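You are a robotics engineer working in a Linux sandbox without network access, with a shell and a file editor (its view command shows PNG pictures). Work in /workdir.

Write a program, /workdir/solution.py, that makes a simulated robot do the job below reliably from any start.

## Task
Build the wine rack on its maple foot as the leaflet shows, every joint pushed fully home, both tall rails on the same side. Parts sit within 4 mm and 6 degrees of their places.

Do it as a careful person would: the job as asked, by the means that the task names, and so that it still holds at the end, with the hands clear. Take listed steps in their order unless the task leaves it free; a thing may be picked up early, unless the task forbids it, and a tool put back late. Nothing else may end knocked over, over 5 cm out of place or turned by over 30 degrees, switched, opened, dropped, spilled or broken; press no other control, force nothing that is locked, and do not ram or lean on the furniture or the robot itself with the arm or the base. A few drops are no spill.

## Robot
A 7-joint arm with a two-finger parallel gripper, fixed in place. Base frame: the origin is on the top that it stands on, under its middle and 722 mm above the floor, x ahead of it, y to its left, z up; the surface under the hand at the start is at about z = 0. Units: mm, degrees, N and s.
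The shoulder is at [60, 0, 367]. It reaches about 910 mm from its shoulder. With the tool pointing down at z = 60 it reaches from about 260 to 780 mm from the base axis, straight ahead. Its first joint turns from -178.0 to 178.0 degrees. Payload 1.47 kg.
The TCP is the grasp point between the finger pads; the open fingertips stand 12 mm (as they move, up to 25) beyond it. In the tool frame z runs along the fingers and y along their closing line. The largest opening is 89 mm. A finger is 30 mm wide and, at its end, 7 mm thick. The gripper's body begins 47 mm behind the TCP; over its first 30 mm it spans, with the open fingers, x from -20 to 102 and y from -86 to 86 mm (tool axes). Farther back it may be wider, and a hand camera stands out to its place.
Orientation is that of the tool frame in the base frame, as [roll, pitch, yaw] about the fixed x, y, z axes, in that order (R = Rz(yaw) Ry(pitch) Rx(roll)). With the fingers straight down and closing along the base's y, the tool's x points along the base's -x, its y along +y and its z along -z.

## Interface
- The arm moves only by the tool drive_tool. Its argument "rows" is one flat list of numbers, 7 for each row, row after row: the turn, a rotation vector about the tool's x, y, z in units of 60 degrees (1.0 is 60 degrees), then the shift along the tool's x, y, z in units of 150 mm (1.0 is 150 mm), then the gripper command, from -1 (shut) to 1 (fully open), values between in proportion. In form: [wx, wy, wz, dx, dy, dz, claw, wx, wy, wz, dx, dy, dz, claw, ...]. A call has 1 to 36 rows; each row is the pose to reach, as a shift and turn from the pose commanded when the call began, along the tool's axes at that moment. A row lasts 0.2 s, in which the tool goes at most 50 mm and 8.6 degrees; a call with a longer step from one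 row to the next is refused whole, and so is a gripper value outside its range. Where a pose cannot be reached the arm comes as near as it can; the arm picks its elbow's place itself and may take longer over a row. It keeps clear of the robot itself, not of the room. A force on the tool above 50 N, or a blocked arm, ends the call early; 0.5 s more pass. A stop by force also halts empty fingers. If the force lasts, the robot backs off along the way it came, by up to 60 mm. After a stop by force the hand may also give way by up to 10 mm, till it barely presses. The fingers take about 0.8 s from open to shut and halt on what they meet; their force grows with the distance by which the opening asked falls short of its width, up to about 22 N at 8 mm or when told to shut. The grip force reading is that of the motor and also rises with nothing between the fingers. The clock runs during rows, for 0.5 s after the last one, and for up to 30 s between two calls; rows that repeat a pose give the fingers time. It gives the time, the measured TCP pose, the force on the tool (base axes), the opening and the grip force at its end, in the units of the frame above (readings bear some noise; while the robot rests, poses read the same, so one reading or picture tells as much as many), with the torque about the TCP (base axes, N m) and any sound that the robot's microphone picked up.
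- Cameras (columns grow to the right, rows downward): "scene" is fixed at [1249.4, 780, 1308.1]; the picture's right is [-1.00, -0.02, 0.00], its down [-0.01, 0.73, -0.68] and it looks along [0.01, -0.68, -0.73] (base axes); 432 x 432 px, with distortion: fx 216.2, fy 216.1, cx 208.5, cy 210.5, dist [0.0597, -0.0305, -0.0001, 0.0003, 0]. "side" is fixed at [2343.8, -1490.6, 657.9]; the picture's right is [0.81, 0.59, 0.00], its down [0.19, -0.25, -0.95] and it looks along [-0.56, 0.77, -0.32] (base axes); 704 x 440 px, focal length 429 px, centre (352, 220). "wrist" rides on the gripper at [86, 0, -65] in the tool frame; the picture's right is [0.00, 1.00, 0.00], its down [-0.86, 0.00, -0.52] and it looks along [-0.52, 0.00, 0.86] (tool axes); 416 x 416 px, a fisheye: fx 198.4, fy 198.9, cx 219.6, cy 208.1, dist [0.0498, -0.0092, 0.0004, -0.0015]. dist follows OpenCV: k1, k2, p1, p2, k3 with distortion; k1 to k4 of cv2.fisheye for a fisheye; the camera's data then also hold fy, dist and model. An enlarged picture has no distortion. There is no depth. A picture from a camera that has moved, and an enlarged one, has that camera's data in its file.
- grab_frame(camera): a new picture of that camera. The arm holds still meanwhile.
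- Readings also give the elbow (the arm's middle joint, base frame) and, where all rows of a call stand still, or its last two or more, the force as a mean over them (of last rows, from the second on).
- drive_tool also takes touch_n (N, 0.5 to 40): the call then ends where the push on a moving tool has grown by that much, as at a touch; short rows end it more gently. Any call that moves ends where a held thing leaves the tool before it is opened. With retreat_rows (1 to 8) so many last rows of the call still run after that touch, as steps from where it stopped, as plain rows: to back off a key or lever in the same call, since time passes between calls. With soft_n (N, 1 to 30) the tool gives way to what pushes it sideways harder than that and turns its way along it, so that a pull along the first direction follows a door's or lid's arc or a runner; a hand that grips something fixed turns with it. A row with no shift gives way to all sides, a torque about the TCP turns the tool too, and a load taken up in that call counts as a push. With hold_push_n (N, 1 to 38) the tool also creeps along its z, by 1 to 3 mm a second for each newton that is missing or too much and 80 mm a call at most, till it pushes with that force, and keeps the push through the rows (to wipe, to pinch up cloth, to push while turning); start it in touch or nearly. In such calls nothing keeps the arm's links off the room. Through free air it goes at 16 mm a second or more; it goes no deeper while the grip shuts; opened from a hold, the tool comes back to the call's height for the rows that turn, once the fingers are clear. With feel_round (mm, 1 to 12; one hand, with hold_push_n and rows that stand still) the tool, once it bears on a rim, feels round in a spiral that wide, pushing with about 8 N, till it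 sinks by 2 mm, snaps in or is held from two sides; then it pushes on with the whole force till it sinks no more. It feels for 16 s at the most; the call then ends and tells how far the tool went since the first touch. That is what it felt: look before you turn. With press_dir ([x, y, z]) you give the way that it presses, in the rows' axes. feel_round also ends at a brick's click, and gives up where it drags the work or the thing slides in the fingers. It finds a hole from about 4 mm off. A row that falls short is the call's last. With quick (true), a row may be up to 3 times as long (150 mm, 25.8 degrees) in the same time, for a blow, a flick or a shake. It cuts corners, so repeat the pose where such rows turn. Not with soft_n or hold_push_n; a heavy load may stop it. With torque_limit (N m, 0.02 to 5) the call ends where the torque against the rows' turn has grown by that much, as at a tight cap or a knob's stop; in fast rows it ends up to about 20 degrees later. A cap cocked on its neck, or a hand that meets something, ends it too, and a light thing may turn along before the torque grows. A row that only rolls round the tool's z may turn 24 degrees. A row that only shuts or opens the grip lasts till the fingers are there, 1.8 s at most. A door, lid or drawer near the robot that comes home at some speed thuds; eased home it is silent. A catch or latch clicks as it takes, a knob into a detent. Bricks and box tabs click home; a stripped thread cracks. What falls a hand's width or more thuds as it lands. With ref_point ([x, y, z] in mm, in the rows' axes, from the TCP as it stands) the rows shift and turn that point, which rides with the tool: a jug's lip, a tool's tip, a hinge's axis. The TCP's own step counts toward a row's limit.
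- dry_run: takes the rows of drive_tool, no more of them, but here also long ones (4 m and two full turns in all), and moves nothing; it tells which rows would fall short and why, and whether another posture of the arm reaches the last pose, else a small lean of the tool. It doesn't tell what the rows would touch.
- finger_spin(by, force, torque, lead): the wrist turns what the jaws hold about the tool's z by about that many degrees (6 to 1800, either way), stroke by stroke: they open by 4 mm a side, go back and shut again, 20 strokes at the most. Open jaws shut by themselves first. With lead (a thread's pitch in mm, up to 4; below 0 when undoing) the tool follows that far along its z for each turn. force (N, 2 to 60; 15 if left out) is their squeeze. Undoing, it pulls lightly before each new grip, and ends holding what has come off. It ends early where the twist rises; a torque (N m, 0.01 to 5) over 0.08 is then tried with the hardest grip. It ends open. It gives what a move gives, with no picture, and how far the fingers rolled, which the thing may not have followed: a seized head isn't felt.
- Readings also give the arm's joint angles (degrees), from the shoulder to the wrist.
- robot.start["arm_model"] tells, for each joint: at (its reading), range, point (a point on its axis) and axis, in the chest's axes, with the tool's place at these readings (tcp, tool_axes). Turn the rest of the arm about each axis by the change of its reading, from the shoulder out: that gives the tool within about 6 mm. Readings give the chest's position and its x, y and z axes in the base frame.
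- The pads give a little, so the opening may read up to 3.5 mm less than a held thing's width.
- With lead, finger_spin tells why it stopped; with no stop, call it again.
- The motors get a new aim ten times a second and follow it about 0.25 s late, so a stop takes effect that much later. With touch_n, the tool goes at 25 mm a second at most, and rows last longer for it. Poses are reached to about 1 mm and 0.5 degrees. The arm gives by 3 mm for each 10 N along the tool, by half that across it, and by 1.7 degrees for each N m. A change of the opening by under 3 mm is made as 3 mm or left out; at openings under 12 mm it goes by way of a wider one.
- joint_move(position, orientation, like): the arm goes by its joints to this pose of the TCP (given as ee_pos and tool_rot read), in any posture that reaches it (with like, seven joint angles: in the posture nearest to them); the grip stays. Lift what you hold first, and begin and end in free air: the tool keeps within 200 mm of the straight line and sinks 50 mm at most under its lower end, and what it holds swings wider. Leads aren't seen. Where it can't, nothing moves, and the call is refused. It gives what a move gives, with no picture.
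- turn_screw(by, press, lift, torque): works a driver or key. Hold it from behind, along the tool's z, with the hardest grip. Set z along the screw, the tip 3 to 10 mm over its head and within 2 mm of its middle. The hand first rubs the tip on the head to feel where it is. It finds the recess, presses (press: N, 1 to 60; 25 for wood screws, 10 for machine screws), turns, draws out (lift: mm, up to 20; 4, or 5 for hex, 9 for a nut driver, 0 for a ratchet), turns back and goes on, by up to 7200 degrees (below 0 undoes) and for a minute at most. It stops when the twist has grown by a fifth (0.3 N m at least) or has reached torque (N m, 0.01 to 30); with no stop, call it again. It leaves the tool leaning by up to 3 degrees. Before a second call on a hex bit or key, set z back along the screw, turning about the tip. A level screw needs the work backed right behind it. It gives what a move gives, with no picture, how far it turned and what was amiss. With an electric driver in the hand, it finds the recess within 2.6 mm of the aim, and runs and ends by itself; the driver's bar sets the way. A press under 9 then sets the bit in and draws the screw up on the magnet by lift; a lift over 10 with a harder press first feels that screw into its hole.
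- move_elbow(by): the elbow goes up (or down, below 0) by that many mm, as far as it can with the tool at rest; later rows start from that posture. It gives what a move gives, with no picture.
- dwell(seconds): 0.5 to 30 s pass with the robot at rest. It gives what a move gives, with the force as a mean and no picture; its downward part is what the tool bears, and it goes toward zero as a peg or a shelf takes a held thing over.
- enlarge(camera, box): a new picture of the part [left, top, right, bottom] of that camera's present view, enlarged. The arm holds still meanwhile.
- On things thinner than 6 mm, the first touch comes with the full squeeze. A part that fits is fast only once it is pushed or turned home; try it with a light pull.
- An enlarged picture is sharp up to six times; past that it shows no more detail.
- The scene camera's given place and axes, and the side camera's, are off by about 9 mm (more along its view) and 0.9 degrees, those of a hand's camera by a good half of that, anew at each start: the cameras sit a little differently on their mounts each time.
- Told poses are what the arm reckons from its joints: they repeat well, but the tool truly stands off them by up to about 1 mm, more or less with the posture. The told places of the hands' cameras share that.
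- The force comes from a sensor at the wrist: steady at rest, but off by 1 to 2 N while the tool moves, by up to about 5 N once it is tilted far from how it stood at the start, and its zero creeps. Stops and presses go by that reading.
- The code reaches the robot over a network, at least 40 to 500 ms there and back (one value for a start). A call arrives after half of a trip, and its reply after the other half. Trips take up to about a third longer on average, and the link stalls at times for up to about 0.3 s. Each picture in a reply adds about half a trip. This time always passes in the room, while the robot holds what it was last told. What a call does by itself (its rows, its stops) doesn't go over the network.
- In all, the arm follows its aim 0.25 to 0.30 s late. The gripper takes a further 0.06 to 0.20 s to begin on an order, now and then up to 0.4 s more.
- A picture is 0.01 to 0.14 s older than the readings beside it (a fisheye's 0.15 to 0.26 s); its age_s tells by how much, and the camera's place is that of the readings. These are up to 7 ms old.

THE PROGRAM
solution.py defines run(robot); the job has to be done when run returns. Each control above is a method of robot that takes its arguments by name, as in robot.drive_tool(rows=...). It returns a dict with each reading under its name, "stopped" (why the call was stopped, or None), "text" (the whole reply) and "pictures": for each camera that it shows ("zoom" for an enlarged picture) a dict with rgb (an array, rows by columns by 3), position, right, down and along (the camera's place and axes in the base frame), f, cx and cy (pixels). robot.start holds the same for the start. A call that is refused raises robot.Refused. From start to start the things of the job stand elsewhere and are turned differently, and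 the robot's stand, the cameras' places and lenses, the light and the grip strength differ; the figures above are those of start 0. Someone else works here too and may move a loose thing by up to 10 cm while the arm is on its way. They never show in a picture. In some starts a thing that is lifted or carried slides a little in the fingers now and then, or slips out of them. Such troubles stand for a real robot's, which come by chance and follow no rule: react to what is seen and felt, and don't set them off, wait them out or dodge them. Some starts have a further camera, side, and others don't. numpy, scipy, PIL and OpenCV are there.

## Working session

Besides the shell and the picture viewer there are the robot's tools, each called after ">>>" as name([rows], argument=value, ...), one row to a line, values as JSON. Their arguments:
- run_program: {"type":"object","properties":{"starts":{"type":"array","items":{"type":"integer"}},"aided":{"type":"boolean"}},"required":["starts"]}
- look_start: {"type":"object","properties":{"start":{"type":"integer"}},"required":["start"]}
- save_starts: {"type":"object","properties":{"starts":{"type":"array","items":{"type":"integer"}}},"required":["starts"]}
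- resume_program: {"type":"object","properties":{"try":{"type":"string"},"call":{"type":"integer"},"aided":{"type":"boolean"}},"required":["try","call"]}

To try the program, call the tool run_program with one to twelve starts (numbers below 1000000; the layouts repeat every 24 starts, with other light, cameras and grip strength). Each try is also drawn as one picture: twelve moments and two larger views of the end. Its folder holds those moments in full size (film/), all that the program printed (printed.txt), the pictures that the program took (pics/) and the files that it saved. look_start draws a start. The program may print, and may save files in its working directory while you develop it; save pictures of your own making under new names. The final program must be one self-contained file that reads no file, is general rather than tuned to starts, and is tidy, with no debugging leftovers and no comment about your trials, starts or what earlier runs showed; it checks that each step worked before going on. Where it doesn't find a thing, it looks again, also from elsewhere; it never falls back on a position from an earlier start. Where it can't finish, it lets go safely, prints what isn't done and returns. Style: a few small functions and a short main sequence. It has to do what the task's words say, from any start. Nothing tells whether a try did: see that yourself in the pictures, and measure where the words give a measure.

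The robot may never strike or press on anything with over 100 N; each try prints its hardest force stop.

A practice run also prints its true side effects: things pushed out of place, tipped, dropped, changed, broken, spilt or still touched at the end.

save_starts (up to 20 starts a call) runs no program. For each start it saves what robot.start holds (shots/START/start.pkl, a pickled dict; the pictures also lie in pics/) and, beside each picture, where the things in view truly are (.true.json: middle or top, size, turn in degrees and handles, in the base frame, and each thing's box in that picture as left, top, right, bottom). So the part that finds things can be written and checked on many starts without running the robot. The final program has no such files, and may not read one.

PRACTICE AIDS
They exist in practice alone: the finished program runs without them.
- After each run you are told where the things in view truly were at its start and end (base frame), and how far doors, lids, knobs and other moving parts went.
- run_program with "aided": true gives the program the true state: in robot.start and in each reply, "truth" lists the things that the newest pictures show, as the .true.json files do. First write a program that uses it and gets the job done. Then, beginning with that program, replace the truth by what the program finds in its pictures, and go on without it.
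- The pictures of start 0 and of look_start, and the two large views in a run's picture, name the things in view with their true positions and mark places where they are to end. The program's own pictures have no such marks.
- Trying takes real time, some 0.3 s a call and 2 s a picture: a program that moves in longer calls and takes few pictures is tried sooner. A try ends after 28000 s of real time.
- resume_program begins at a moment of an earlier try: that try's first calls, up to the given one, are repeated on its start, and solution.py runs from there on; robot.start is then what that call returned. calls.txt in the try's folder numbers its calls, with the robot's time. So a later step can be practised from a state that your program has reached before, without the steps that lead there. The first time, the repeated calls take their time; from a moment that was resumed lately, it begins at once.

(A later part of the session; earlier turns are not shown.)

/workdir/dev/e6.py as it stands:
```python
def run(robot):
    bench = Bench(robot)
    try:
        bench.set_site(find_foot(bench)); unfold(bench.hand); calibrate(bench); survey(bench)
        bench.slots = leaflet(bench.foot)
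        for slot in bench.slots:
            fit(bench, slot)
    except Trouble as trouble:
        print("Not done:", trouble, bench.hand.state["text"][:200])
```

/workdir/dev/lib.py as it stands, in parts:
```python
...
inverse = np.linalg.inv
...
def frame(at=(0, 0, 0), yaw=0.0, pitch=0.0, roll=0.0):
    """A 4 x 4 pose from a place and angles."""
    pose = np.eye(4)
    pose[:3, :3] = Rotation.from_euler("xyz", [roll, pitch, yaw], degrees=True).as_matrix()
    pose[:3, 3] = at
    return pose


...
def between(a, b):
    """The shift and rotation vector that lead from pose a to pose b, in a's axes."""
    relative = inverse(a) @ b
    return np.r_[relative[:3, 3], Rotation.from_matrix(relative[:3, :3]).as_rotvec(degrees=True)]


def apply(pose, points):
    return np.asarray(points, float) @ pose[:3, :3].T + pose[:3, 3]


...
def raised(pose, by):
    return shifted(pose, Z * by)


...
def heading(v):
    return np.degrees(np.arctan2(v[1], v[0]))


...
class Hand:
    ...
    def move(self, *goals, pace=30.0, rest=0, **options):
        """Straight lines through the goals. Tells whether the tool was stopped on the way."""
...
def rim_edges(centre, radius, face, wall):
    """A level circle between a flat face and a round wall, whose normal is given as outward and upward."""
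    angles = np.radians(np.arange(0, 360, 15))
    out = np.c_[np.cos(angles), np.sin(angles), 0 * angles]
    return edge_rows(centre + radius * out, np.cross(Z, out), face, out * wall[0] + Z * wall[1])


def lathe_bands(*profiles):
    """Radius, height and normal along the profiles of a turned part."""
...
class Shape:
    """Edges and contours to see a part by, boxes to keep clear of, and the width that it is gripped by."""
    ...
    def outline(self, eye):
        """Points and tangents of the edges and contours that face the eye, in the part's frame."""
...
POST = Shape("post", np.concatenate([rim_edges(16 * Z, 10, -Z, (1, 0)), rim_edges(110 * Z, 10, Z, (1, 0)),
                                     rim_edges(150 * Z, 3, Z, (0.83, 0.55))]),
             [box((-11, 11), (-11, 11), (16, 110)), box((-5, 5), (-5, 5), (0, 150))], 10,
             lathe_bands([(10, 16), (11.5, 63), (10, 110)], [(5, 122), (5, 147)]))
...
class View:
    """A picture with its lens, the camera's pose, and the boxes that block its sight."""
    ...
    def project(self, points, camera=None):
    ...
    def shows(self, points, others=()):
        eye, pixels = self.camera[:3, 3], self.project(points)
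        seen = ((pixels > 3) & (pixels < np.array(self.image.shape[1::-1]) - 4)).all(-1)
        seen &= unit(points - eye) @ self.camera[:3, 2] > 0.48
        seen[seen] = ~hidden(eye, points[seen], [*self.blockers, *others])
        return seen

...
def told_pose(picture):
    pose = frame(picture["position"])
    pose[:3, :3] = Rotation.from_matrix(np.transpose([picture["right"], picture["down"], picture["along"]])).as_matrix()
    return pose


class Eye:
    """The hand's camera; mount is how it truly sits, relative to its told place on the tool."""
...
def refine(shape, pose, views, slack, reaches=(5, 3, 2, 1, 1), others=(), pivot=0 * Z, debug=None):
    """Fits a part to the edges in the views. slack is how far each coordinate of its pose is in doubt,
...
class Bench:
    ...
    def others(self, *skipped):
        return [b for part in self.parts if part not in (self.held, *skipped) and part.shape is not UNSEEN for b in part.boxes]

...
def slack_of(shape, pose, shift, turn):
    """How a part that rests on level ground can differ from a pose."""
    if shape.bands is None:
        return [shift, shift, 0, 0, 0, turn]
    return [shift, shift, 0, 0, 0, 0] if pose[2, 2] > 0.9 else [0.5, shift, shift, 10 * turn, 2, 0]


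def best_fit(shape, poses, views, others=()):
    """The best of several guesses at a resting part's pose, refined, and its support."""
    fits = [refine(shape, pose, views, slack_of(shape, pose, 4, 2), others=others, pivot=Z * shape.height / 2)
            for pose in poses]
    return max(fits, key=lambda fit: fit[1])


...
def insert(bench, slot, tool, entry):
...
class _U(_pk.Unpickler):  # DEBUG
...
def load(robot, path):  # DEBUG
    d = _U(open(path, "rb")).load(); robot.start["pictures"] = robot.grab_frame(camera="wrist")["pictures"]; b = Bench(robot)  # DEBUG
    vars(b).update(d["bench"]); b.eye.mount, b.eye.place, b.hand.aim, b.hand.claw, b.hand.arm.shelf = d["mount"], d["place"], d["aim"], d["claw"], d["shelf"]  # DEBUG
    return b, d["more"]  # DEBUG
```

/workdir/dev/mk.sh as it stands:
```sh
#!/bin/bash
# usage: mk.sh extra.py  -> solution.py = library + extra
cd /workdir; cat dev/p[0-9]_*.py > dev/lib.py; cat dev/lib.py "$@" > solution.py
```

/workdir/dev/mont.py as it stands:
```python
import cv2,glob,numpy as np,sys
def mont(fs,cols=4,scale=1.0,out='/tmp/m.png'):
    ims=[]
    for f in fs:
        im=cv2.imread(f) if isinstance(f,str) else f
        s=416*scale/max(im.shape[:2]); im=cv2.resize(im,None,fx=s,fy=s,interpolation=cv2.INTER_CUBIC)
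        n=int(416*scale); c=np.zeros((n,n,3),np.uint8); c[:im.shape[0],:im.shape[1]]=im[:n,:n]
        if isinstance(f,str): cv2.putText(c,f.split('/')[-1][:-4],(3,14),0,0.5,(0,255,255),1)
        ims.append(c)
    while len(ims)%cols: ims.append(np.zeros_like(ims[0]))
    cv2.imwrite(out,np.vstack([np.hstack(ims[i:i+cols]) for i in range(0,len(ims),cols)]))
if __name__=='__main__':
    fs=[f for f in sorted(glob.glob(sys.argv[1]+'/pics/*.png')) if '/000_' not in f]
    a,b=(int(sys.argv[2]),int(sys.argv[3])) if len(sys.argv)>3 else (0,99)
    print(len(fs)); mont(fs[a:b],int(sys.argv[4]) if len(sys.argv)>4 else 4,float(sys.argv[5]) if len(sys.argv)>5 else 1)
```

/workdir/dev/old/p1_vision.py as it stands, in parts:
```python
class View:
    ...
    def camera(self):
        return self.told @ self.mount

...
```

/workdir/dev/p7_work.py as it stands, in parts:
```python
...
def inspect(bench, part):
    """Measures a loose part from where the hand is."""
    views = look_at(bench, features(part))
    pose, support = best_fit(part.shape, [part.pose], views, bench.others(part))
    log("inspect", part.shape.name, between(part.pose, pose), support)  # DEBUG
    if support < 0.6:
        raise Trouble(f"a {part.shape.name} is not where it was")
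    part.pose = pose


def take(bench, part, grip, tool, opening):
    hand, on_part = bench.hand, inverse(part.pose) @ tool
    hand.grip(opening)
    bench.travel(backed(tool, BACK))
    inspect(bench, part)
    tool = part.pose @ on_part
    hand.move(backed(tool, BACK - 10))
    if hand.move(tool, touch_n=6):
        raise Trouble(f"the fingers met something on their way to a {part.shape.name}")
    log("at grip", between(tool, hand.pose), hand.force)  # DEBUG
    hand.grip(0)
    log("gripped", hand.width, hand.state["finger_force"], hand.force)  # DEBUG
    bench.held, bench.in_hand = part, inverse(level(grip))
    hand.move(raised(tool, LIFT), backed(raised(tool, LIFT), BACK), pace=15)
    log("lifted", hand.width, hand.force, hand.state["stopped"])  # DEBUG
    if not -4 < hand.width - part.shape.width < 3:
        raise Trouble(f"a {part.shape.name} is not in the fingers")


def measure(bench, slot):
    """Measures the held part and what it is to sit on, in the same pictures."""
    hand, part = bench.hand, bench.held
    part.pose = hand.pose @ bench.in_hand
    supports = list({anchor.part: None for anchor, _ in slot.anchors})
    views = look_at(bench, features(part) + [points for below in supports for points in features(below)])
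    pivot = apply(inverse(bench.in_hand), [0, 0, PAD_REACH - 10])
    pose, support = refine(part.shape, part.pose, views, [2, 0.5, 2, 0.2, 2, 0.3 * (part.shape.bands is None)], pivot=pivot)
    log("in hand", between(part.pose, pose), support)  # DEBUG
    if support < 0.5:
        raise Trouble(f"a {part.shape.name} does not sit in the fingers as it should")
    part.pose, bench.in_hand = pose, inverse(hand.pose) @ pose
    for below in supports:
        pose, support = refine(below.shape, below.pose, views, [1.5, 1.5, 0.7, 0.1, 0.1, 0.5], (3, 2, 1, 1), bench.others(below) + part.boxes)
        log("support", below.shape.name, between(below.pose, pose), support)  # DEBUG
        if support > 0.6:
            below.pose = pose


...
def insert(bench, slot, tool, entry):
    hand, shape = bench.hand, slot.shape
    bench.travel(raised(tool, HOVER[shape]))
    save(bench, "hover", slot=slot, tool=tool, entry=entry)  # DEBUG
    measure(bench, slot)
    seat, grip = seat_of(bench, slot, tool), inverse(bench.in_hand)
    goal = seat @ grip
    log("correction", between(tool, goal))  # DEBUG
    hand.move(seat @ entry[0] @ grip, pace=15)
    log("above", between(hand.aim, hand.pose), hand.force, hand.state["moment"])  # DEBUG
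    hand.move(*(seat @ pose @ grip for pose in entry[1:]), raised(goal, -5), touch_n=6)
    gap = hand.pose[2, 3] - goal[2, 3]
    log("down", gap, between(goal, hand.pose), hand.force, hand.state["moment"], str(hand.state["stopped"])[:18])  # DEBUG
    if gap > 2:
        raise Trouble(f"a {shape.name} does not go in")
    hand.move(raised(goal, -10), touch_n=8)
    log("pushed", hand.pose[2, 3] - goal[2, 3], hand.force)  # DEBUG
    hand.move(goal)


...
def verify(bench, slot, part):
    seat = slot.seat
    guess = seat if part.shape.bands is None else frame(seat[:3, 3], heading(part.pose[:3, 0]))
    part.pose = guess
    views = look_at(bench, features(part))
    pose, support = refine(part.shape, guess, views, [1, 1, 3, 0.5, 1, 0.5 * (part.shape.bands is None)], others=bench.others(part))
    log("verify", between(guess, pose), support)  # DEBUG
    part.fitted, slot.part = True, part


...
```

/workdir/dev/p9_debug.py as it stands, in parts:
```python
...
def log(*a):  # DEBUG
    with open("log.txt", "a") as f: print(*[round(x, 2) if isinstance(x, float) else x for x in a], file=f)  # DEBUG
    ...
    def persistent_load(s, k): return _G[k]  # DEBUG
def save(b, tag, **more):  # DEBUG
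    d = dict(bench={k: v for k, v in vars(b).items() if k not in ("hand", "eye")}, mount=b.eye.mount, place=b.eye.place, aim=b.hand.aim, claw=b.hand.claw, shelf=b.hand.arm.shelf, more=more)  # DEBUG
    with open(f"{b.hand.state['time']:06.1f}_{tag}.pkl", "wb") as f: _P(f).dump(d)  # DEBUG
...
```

View /workdir/runs/029_start3/film.png

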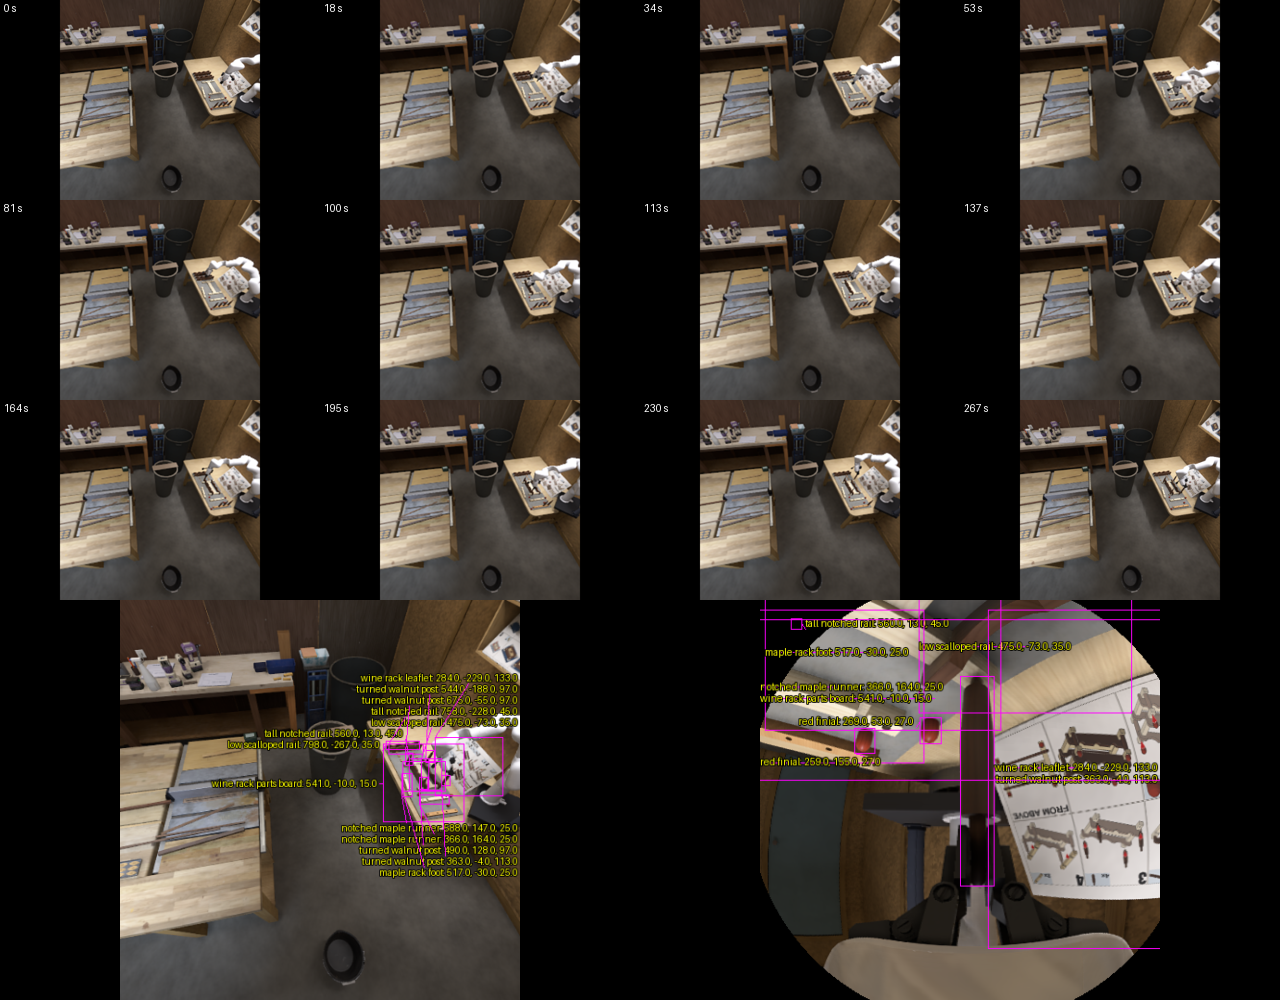

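```bash
cd /workdir; df -h . | tail -1; python3 - <<'EOF'
p='dev/p9_debug.py'; s=open(p).read()
s=s.replace('''def save(b, tag, **more):  # DEBUG
''','''_view, _count = Eye.view, [-1]  # DEBUG
def _counted(self, picture):  # DEBUG
    v = _view(self, picture); v.n = _count[0]; _count[0] += 1; v.tool = self.hand.pose; v.told = told_pose(picture); return v  # DEBUG
Eye.view = _counted  # DEBUG
def save(b, tag, **more):  # DEBUG
    if "views" in more: more["views"] = [{**vars(v), "image": None} for v in more["views"]]  # DEBUG
''')
open(p,'w').write(s)
p='dev/p7_work.py'; s=open(p).read()
s=s.replace('''    pose, support = best_fit(part.shape, [part.pose], views, bench.others(part))
''','''    save(bench, "inspect", views=views, part=part)  # DEBUG
    pose, support = best_fit(part.shape, [part.pose], views, bench.others(part))
''')
s=s.replace('''    pivot = apply(inverse(bench.in_hand)''','''    save(bench, "measure", views=views, part=part, supports=supports)  # DEBUG
    pivot = apply(inverse(bench.in_hand)''')
s=s.replace('''    pose, support = refine(part.shape, guess, views''','''    save(bench, "verify", views=views, part=part)  # DEBUG
    pose, support = refine(part.shape, guess, views''')
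s=s.replace('''    hand.move(*(seat @ pose @ grip for pose in entry[1:]), raised(goal, -5), touch_n=6)
''','''    if entry[1:]:
        hand.move(*(seat @ pose @ grip for pose in entry[1:]), touch_n=14)
        log("entered", between(hand.aim, hand.pose), hand.force, hand.state["moment"], str(hand.state["stopped"])[:18])  # DEBUG
    hand.move(raised(goal, -5), touch_n=6)
''')
s=s.replace('''    tool = part.pose @ on_part
''','''    tool = part.pose @ on_part
''')
s=s.replace("best_fit(part.shape, [part.pose], views, bench.others(part))","refine(part.shape, part.pose, views, np.add(slack_of(part.shape, part.pose, 4, 2), [0, 0, 1.5, 0, 0, 0]), others=bench.others(part))")
open(p,'w').write(s)
EOF
dev/mk.sh dev/e6.py; cat dev/dbg.py dev/s1.py | head -70
```

```text
/dev/vda        252G  2.1G   80G   3% /
import json,glob,cv2,numpy as np
def load(path):
    d=json.load(open(path+'.json')); d={k:(np.array(v) if isinstance(v,list) else v) for k,v in d.items()}
    d['rgb']=cv2.imread(path+'.png')[:,:,::-1].copy(); return d
def pics(run): return [f[:-4] for f in sorted(glob.glob(f'/workdir/runs/{run}*/pics/*.png'))]
def show(d,apply,k=2,cols=3,out='/tmp/m.png'):
    from mont import mont
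    ims=[];i=0
    for v,p,q,n,sc,found,*_ in d['matches']:
        im=cv2.resize(np.ascontiguousarray(v.rgb[:,:,::-1]),None,fx=k,fy=k,interpolation=cv2.INTER_CUBIC)
        uv=v.project(apply(d['pose'],p))
        for a,b in zip(uv,q):
            c=(0,255,0) if d['good'][i] else (0,0,255); i+=1
            cv2.circle(im,tuple(int(round(((x+.5)*k-.5)*16)) for x in a),16,c,-1,shift=4)
        ims.append(im)
    mont(ims,min(cols,len(ims)),k*0.7,out)
def truth(s):
    seen={}
    for f in glob.glob(f'/workdir/shots/{s%24}/pics/*.true.json'):
        for t in json.load(open(f))['things']: seen[(t['name'],tuple(t['centre']))]=t
    return list(seen.values())
def board(s):
    T=truth(s); posts=[t for t in T if 'post' in t['name']]; yaw=posts[0]['yaw']; a=np.radians(yaw-90)
    R=np.array([[np.cos(a),-np.sin(a)],[np.sin(a),np.cos(a)]])
    return np.mean([t['centre'][:2] for t in posts],0)-R@np.array([0,368]),yaw-90,R
import sys,pickle,time; sys.path.insert(0,'dev')
from lib import *
import dbg
from mont import mont
def views_of(run):
    d=pickle.load(open(f'runs/{run}/survey.pkl','rb')); vs=[]
    for x in d['views']:
        v=View.__new__(View); v.__dict__.update(x); v.rgb=v.image.clip(0,255).astype(np.uint8); vs.append(v)
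    return d['foot'],vs
if __name__=='__main__':
    site,vs=views_of('018_start0')
    v=vs[1]
    rgb=cv2.imread('runs/018_start0/pics/038_zoom.png')
    k=3; im=cv2.resize(rgb,None,fx=k,fy=k,interpolation=cv2.INTER_CUBIC)
    for sh,y in ((TALL,-195),(LOW,-251),(TALL,-307),(LOW,-363)):
        p,s=refine(sh,site@frame([30,y,0]),[vs[0],v,vs[2]],[5,5,0,0,0,2]); print(sh.name,between(site,p),s)
        pts,_=sh.outline(apply(inverse(p),v.camera[:3,3]))
        for a in v.project(apply(p,pts)): cv2.circle(im,tuple(int(round(((x+.5)*k-.5)*16)) for x in a),16,(0,255,0),-1,shift=4)
    cv2.imwrite('/tmp/m.png',im)
```

>>> run_program(starts=[3,1])

```text
start 3: the program ran to its end; ended at 235 s after 157 calls; force stops 0; side effects: wr post2 is still touched; picture: runs/030_start3/film.png
truly, at the start (base frame, mm): tall notched rail middle [679.0, -148.0, 45.0], turned -135.0 degrees; low scalloped rail middle [718.0, -188.0, 35.0], turned -135.0 degrees; notched maple runner middle [588.0, 147.0, 25.0], turned -145.0 degrees; tall notched rail middle [758.0, -228.0, 45.0], turned -135.0 degrees; low scalloped rail middle [798.0, -267.0, 35.0], turned -135.0 degrees; notched maple runner middle [366.0, 164.0, 25.0], turned 135.0 degrees; turned walnut post middle [355.0, 324.0, 89.0], turned 135.0 degrees; red finial middle [474.0, 184.0, 27.0], turned 138.0 degrees; turned walnut post middle [305.0, 274.0, 89.0], turned 135.0 degrees; red finial middle [376.0, 369.0, 27.0], turned 160.0 degrees; turned walnut post middle [256.0, 225.0, 89.0], turned 135.0 degrees; red finial middle [269.0, 53.0, 27.0], turned 178.0 degrees; turned walnut post middle [206.0, 175.0, 89.0], turned 135.0 degrees; red finial middle [259.0, 155.0, 27.0], turned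 -8.0 degrees; maple rack foot middle [520.0, -32.0, 25.0], turned 135.0 degrees; wine rack parts board middle [541.0, -11.0, 15.0], turned 135.0 degrees
truly, at the end (base frame, mm): tall notched rail middle [560.0, 12.0, 45.0], turned 135.0 degrees; low scalloped rail middle [475.0, -73.0, 35.0], turned 135.0 degrees; notched maple runner middle [588.0, 147.0, 25.0], turned -145.0 degrees; tall notched rail middle [758.0, -228.0, 45.0], turned -135.0 degrees; low scalloped rail middle [798.0, -267.0, 35.0], turned -135.0 degrees; notched maple runner middle [366.0, 164.0, 25.0], turned 135.0 degrees; turned walnut post middle [675.0, -56.0, 97.0], turned 98.0 degrees; red finial middle [474.0, 184.0, 27.0], turned 138.0 degrees; turned walnut post middle [490.0, 127.0, 97.0], turned 105.0 degrees; turned walnut post middle [547.0, -189.0, 113.0], turned 75.0 degrees; red finial middle [269.0, 53.0, 27.0], turned 178.0 degrees; turned walnut post middle [206.0, 175.0, 89.0], turned 135.0 degrees; red finial middle [259.0, 155.0, 27.0], turned -8.0 degrees; maple rack foot middle [517.0, -31.0, 25.0], turned 135.0 degrees; wine rack parts board middle [541.0, -10.0, 15.0], turned 135.0 degrees; wine rack leaflet middle [284.0, -229.0, 133.0], turned 136.0 degrees
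Not done: a post does not go in time: 234.7
ee_pos: [548.5, -188.8, 180.5]
tool_rot: [179.8, 30.8, -15.0]
ft_force: [1.0, 0.5, 1.6]
moment: [-0.11, 0.0, 0.07]
grip_width: 10.0
finger_force: 28.2
joint angles: [-19.1, 46.1, -1.2, 73.

start 1: the program ran to its end; ended at 162 s after 105 calls; force stops 0; side effects: wr post0 on the floor; picture: runs/030_start1/film.png
truly, at the start (base frame, mm): tall notched rail middle [679.0, -148.0, 45.0], turned -135.0 degrees; low scalloped rail middle [755.0, -185.0, 35.0], turned -135.0 degrees; notched maple runner middle [587.0, 159.0, 25.0], turned -143.0 degrees; tall notched rail middle [758.0, -228.0, 45.0], turned -135.0 degrees; low scalloped rail middle [798.0, -267.0, 35.0], turned -135.0 degrees; notched maple runner middle [365.0, 99.0, 25.0], turned 125.0 degrees; turned walnut post middle [355.0, 324.0, 89.0], turned 135.0 degrees; red finial middle [440.0, 287.0, 27.0], turned 121.0 degrees; turned walnut post middle [305.0, 274.0, 89.0], turned 135.0 degrees; red finial middle [247.0, 153.0, 27.0], turned 56.0 degrees; turned walnut post middle [256.0, 225.0, 89.0], turned 135.0 degrees; red finial middle [300.0, 180.0, 27.0], turned 135.0 degrees; turned walnut post middle [206.0, 175.0, 89.0], turned 135.0 degrees; red finial middle [274.0, 105.0, 27.0], turned 53.0 degrees; maple rack foot middle [520.0, -32.0, 25.0], turned 135.0 degrees; wine rack parts board middle [541.0, -11.0, 15.0], turned 135.0 degrees
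truly, at the end (base frame, mm): tall notched rail middle [561.0, 12.0, 45.0], turned 135.0 degrees; low scalloped rail middle [476.0, -73.0, 35.0], turned -45.0 degrees; notched maple runner middle [587.0, 158.0, 25.0], turned -143.0 degrees; tall notched rail middle [758.0, -228.0, 45.0], turned -135.0 degrees; low scalloped rail middle [798.0, -267.0, 35.0], turned -135.0 degrees; notched maple runner middle [365.0, 99.0, 25.0], turned 125.0 degrees; turned walnut post middle [578.0, 341.0, -710.0], turned -119.0 degrees; red finial middle [447.0, 276.0, 27.0], turned 114.0 degrees; turned walnut post middle [305.0, 274.0, 89.0], turned 135.0 degrees; red finial middle [247.0, 153.0, 27.0], turned 56.0 degrees; turned walnut post middle [256.0, 225.0, 89.0], turned 135.0 degrees; red finial middle [300.0, 180.0, 27.0], turned 135.0 degrees; turned walnut post middle [206.0, 175.0, 89.0], turned 135.0 degrees; wine rack parts board middle [541.0, -11.0, 15.0], turned 135.0 degrees; maple rack foot middle [519.0, -31.0, 25.0], turned 135.0 degrees
Not done: the arm was stopped on its way time: 162.2
ee_pos: [499.7, 256.9, 229.6]
tool_rot: [179.3, 0.2, 29.9]
ft_force: [-2.1, 5.0, -1.3]
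moment: [-0.43, -0.11, 0.01]
grip_width: 0.0
finger_force: 20.8
joint angles: [32.3, 14.1, -1.7, 116.
```

```bash
cd /workdir; grep -v '^seen\|^unfold\|^sight' runs/030_start3/log.txt | cut -c1-170 | tail -22; echo; grep -v '^seen\|^unfold\|^sight' runs/030_start1/log.txt | cut -c1-170 | tail -22; tail -8 runs/030_start1/calls.txt; ls runs/030_start1/*.pkl
```

```text
===== post [304.19 274.8   89.  ] [  -0.56    0.   -142.55    0.    -15.      0.  ] 26 26 178.7
inspect post [-0.69 -1.48 -1.07  0.    0.    0.  ] 0.88
at grip [-0.25  0.01  0.25  0.03  0.1   0.1 ] [0.4 0.6 1.1]
gripped 10.0 27.9 [0.4 0.7 1.1]
lifted 10.0 [0.3 0.4 0.4] None
in hand [ 1.09  1.3   0.8  -0.   -1.1  -0.  ] 0.93
support foot [-0.82 -0.49  0.4  -0.09 -0.03  0.05] 0.99
correction [ 0.6   1.17  0.1   0.1  -1.2  -0.03]
above [-0.34  0.    0.09 -0.02  0.1  -0.07] [0.1 0.8 0.7] [-0.1, -0.01, 0.04]
down -0.89 [ 0.45 -0.15  0.8  -0.02  0.3  -0.07] [0.7 0.8 1.4] [-0.07, -0.11, 0.04] stopped in row 1: 
pushed -0.89 [1.7 0.7 1.1]
verify [-0.94 -0.25 -1.1  -0.06 -0.67  0.  ] 0.95
===== post [255.08 224.89  89.  ] [   2.19    0.   -143.72    0.    -30.     -0.  ] 26 26 209.1
inspect post [-1.49 -1.82 -0.62  0.    0.    0.  ] 0.91
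at grip [ 0.24 -0.22  0.33  0.1  -0.1   0.  ] [0.4 0.3 1.4]
gripped 10.0 27.5 [0.8 0.4 1.5]
lifted 10.0 [0.3 0.  1.1] None
in hand [ 1.15  0.29 -0.07 -0.11 -0.85 -0.  ] 0.93
support foot [ 0.8  -0.73 -0.3   0.01  0.05  0.15] 0.99
correction [ 3.07 -0.18 -0.39  0.09 -0.85 -0.06]
above [ 0.57 -0.04 -0.09 -0.29  0.15  0.06] [0.7 0.8 1.3] [-0.13, -0.02, 0.07]
down 15.68 [ -7.79  -0.21 -13.61  -0.29   0.05   0.06] [1.  0.5 1.6] [-0.11, 0.0, 0.07] stopped in row 1: 

entered [-0.3   0.18 -0.38  0.26  0.08 -0.25] [ 1.5  1.  -1.1] [0.03, 0.03, 0.03] None
down 0.68 [-0.15  0.46 -0.68  0.26  0.08 -0.15] [ 0.  -0.2  1.1] [0.08, 0.25, 0.1] stopped in row 1: 
pushed 0.68 [ 0.1  0.1 -0.6]
verify [ 0.64  0.35  0.55 -0.13 -0.    0.01] 0.94
===== low rail [ 754.14 -185.3    35.  ] [ 42.    0.  -56.5   0.    0.    0. ] 18 28 109.9
inspect low rail [ 0.74 -0.58  0.15  0.    0.   -0.07] 0.92
at grip [ 0.13  0.05  0.15 -0.1   0.1  -0.07] [ 0.6  0.3 -0.1]
gripped 12.0 28.0 [ 0.5 -0.1  0. ]
lifted 12.0 [ 0.3  0.  -1.4] None
in hand [-0.2   0.24  0.34  0.08  0.64 -0.1 ] 0.94
support foot [-0.05  0.54 -0.06 -0.05  0.01  0.05] 0.99
correction [-0.57 -0.11 -0.08 -0.08  0.64 -0.15]
above [ 0.22  0.5   0.6   0.18  0.15 -0.15] [-0.3  0.1 -1. ] [-0.04, -0.06, 0.02]
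entered [ 0.04 -0.65 -0.28  0.08 -0.14 -0.06] [ 1.6  1.2 -0.7] [0.0, 0.05, -0.11] None
down -0.02 [ 0.39 -0.02  0.03 -0.12 -0.14  0.04] [0.7 0.  0.5] [-0.05, -0.02, 0.02] stopped in row 1: 
pushed -0.02 [0.5 0.2 0. ]
verify [ 0.68  0.17  0.47 -0.09 -0.06  0.09] 0.91
===== post [354.11 324.44  89.  ] [   0.     0.  -139.5    0.     0.     0. ] 26 26 145.9
inspect post [-0.55 -1.86 -0.58  0.    0.    0.  ] 0.96
at grip [-0.38  0.29  0.62  0.2   0.1  -0.  ] [ 0.4 -0.3  0.2]
gripped 10.1 27.2 [ 0.7 -0.2  0.2]
lifted 10.1 [ 0.4 -0.6 -0.4] None
98 151.1 s joint_move
99 152.3 s dwell
100 152.6 s enlarge
101 153.8 s drive_tool
102 156.4 s drive_tool
103 158.6 s drive_tool
104 160.6 s drive_tool
105 162.2 s joint_move
runs/030_start1/0063.5_fit.pkl
runs/030_start1/0079.8_inspect.pkl
runs/030_start1/0092.0_hover.pkl
runs/030_start1/0093.2_measure.pkl
runs/030_start1/0109.9_fit.pkl
runs/030_start1/0109.9_verify.pkl
runs/030_start1/0117.2_inspect.pkl
runs/030_start1/0128.8_hover.pkl
runs/030_start1/0130.1_measure.pkl
runs/030_start1/0145.9_fit.pkl
runs/030_start1/0145.9_verify.pkl
runs/030_start1/0152.3_inspect.pkl
runs/030_start1/survey.pkl
```

View /workdir/runs/030_start1/film.png

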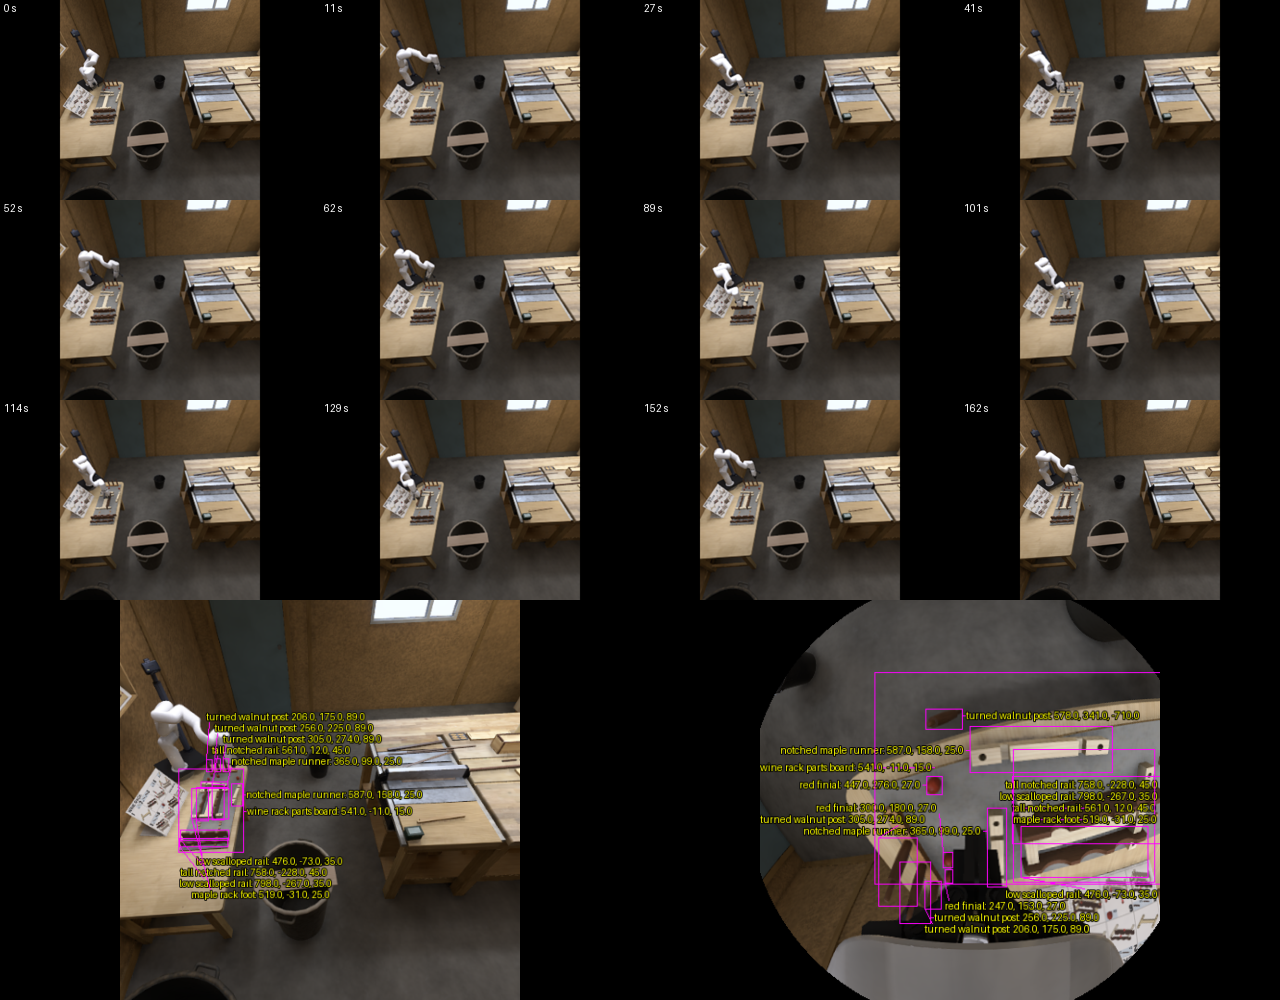

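```bash
cd /workdir; cat > dev/ck.py <<'EOF'
import sys,glob,time; sys.path.insert(0,'/workdir/dev')
from lib import *
import lib, dbg
from mont import mont
lib.log=lambda *a: print(*[round(x, 2) if isinstance(x, float) else x for x in a])
def ck(path):
    d=lib._U(open(path,'rb')).load(); run=path.rsplit('/',1)[0]
    fs=[f for f in sorted(glob.glob(run+'/pics/*.png'),key=lambda f:int(f.split('/')[-1].split('_')[0])) if '/000_' not in f and ('wrist' in f or 'zoom' in f)]
    vs=[]
    for x in d['more'].get('views',[]):
        v=View.__new__(View); v.__dict__.update(x); v.file=fs[v.n]; v.rgb=cv2.imread(v.file)[:,:,::-1].copy(); v.image=cv2.GaussianBlur(v.rgb.astype(np.float32),(0,0),0.7); vs.append(v)
    return d,vs
def cks(run,tag): return sorted(glob.glob(f'/workdir/runs/{run}/*_{tag}.pkl'))
def overlay(v,items,k=2,others=()):
    im=cv2.resize(np.ascontiguousarray(v.rgb[:,:,::-1]),None,fx=k,fy=k,interpolation=cv2.INTER_CUBIC)
    for sh,p in items:
        pts=apply(p,sh.outline(apply(inverse(p),v.camera[:3,3]))[0]); pts=pts[v.shows(pts,others)]
        for a in v.project(pts): cv2.circle(im,tuple(int(round(((x+.5)*k-.5)*16)) for x in a),14,(0,255,0),-1,shift=4)
    return im
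EOF
cat > /tmp/a.py <<'EOF'
from ck import *
ims=[]
for tag in ('inspect','measure'):
  for f in cks('030_start3',tag):
    d,vs=ck(f); p=d['more']['part']
    print(f[-20:],p.shape.name,between(d['place'],inverse(vs[0].tool)@vs[0].told),vs[0].rgb.shape)
    if p.shape is POST:
        pose,s=refine(POST,p.pose,vs,[3,3,3,0,0,0]); ims.append(overlay(vs[0],[(POST,pose)]))
mont(ims,3,1.4)
EOF
cd dev; cp /tmp/a.py a.py; python3 a.py
```

```text
3/0081.4_inspect.pkl tall rail [ 2.76 -0.45 -0.27  0.07 -0.1  -0.12] (416, 416, 3)
3/0119.7_inspect.pkl low rail [ 2.51 -0.45 -0.27  0.04 -0.12 -0.12] (416, 416, 3)
3/0154.9_inspect.pkl post [ 2.82 -0.17 -0.45  0.07 -0.12 -0.1 ] (416, 416, 3)
3/0185.5_inspect.pkl post [ 2.94 -0.41 -0.34  0.1  -0.12 -0.13] (416, 416, 3)
3/0215.4_inspect.pkl post [ 3.08 -0.86 -0.56  0.09 -0.16 -0.15] (416, 416, 3)
3/0094.6_measure.pkl tall rail [ 1.8  -1.87 -1.53 -0.11 -0.14 -0.13] (416, 416, 3)
3/0133.0_measure.pkl low rail [ 1.58 -2.02 -1.22 -0.1  -0.16 -0.17] (416, 416, 3)
3/0166.7_measure.pkl post [ 2.46 -1.01 -1.01  0.03 -0.21 -0.2 ] (416, 416, 3)
3/0197.4_measure.pkl post [ 2.71 -1.23 -0.92  0.06 -0.17 -0.19] (416, 416, 3)
3/0230.9_measure.pkl post [ 2.43 -0.97 -1.43 -0.09 -0.12 -0.17] (416, 416, 3)
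```

View /tmp/m.png

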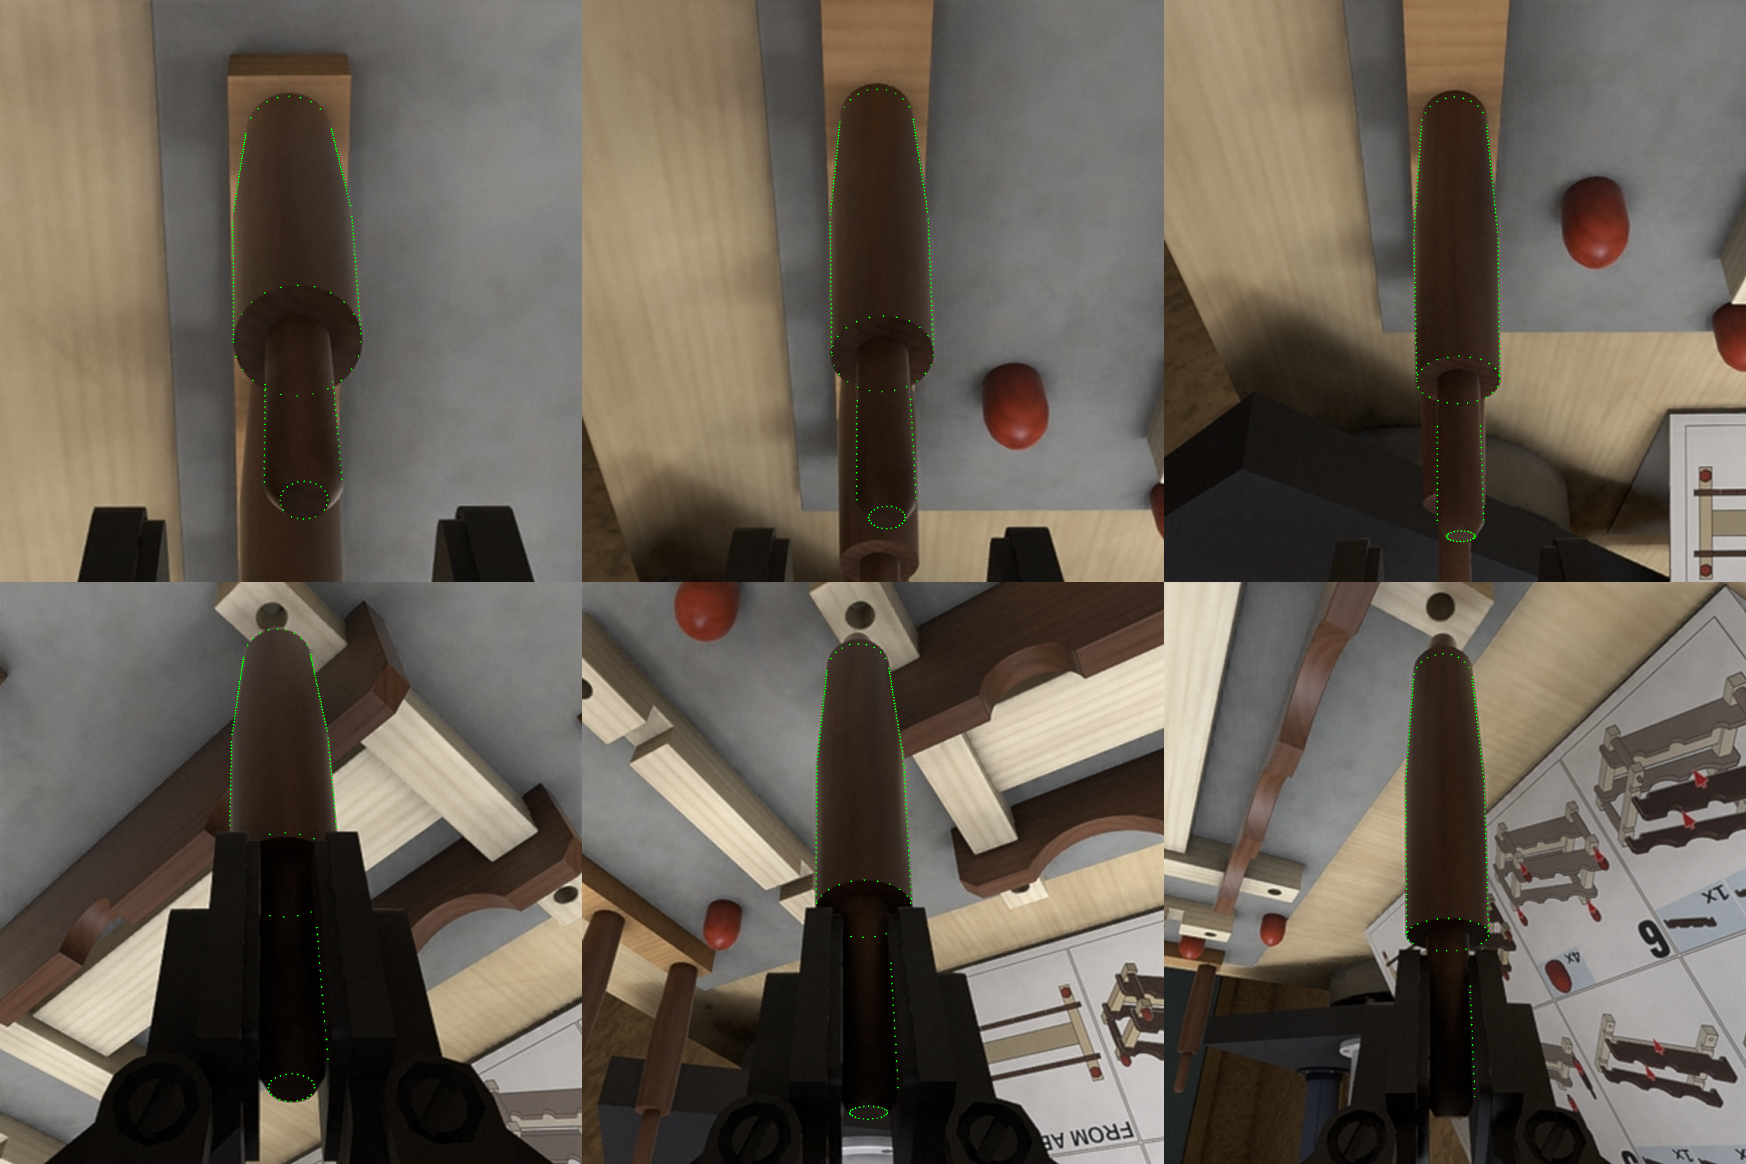

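```bash
cd /workdir/dev; cat > a.py <<'EOF'
from ck import *
data=[]
for run in ('030_start3','030_start1'):
  for tag in ('inspect','verify','measure'):
    for f in cks(run,tag):
        d,vs=ck(f); p=d['more']['part']
        if p.shape is POST:
            for v in vs: v.camera=v.tool@d['place']@d['mount']
            data.append((tag,p.pose,vs[:1]))
def shape(q):
    rl,rm,rt,zt,rtip,rten,zm=q
    return Shape("post", np.concatenate([rim_edges(16 * Z, rl, -Z, (1, 0)), rim_edges(zt * Z, rt, Z, (1, 0)), rim_edges(150 * Z, rtip, Z, (0.83, 0.55))]), POST.boxes, 10, lathe_bands([(rl, 16), (rm, zm), (rt, zt)], [(rten, 122), (rten, 146)]))
def cost(q,show=False):
    sh=shape(q); c=0
    for tag,pose,vs in data:
        if tag=='measure' and not show: continue
        g={}; p,s=refine(sh,pose,vs,[3,3,3,0,0,0],(3,2,1,1),debug=g); c+=np.minimum(g['miss']**2,0.3**2).mean()
        if show:
            p2,s2=refine(sh,pose,vs,[3,3,3,2,2,0],(3,2,1,1),pivot=130*Z); T=frame(yaw=heading(vs[0].tool[:3,0]))
            print(tag,p[:3,3],round(s,2),'free',between(frame(p[:3,3])@T,p2@frame(yaw=heading(vs[0].tool[:3,0])-heading(p2[:3,0]))),np.abs(g['miss']).mean().round(3))
    return c
q=np.array([10,11.5,10,110,3,5,63.]); best=cost(q,True); best=cost(q); print(best)
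for st in (0.4,0.2,0.1):
  for rep in range(2):
    for i in range(7):
        for s in (1,-1):
            while True:
                t=q.copy(); t[i]+=s*st*(5 if i==6 else 1); c=cost(t)
                if c<best: q,best=t,c
                else: break
  print(q,best)
cost(q,True)
ims=[]
for tag,pose,vs in data[:3]:
    p,s=refine(shape(q),pose,vs,[3,3,3,0,0,0]); im=overlay(vs[0],[(shape(q),p)],6)
    for z in (16,110,148):
        x,y=(vs[0].project(apply(p,z*Z))*6).astype(int); ims.append(np.pad(im,((300,300),(300,300),(0,0)))[y+20:y+580,x+20:x+580])
mont(ims,3,1.1)
EOF
time python3 a.py
```

```text
inspect [353.46 323.25  13.49] 0.92 free [ 0.39 -0.3  -0.8  -0.16 -0.41  0.  ] 0.217
inspect [303.23 272.28  12.4 ] 0.9 free [ 1.13 -0.22 -1.71 -0.18 -1.18  0.01] 0.213
inspect [254.8  223.67  14.18] 0.88 free [ 0.45 -0.48 -0.86 -0.27 -1.02  0.  ] 0.259
verify [673.88 -56.    21.25] 0.9 free [-0.2  -0.23  0.78 -0.22  0.31  0.  ] 0.203
verify [489.38 126.56  22.44] 0.91 free [-0.1  -0.29 -1.08 -0.24 -0.6  -0.  ] 0.199
measure [676.17 -57.3   62.68] 0.84 free [-0.02 -0.64 -0.22 -0.76 -0.01 -0.  ] 0.265
measure [491.64 128.61  62.54] 0.76 free [ 0.53 -0.29  0.15 -0.5  -1.26 -0.01] 0.286
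measure [ 544.52 -188.42   63.13] 0.91 free [ 0.74 -0.39 -0.56 -0.58 -1.   -0.01] 0.18
inspect [353.51 322.83  13.31] 0.95 free [ 0.32  0.07 -0.45  0.05 -0.28  0.  ] 0.186
0.24825192178788544
[  9.2  11.5  10.  110.4   3.    5.   63. ] 0.21972590878420645
[  9.4  11.5  10.  110.2   3.2   5.   64. ] 0.2104665424976439
[  9.4  11.5  10.  110.3   3.2   5.   64.5] 0.20904218848850442
inspect [353.45 323.45  13.42] 0.81 free [ 1.33 -0.24 -0.07 -0.1  -0.59  0.  ] 0.228
inspect [303.5  273.01  12.91] 0.8 free [ 1.79 -0.27 -0.72 -0.13 -1.09  0.01] 0.237
inspect [254.37 223.17  13.81] 0.84 free [ 2.24 -0.42 -0.37 -0.27 -1.28  0.01] 0.211
verify [675.98 -55.74  23.77] 0.94 free [-0.56 -0.5  -2.72 -0.23 -0.65 -0.  ] 0.198
verify [490.69 126.93  23.22] 0.88 free [-0.3  -0.35 -1.35 -0.26 -0.67 -0.  ] 0.205
measure [677.17 -57.32  62.88] 0.82 free [ 0.32 -0.38  0.23 -0.7  -0.06 -0.  ] 0.277
measure [492.45 128.94  62.23] 0.79 free [ 0.29  0.08  0.45 -0.2  -1.49 -0.  ] 0.3
measure [ 544.66 -188.28   62.84] 0.75 free [ 3.05 -0.57 -0.59 -0.59 -2.17 -0.01] 0.265
inspect [354.91 324.28  15.63] 0.9 free [-0.34  0.12 -2.04  0.09 -0.54  0.  ] 0.208
real	0m11.790s
user	0m11.547s
sys	0m0.422s
```

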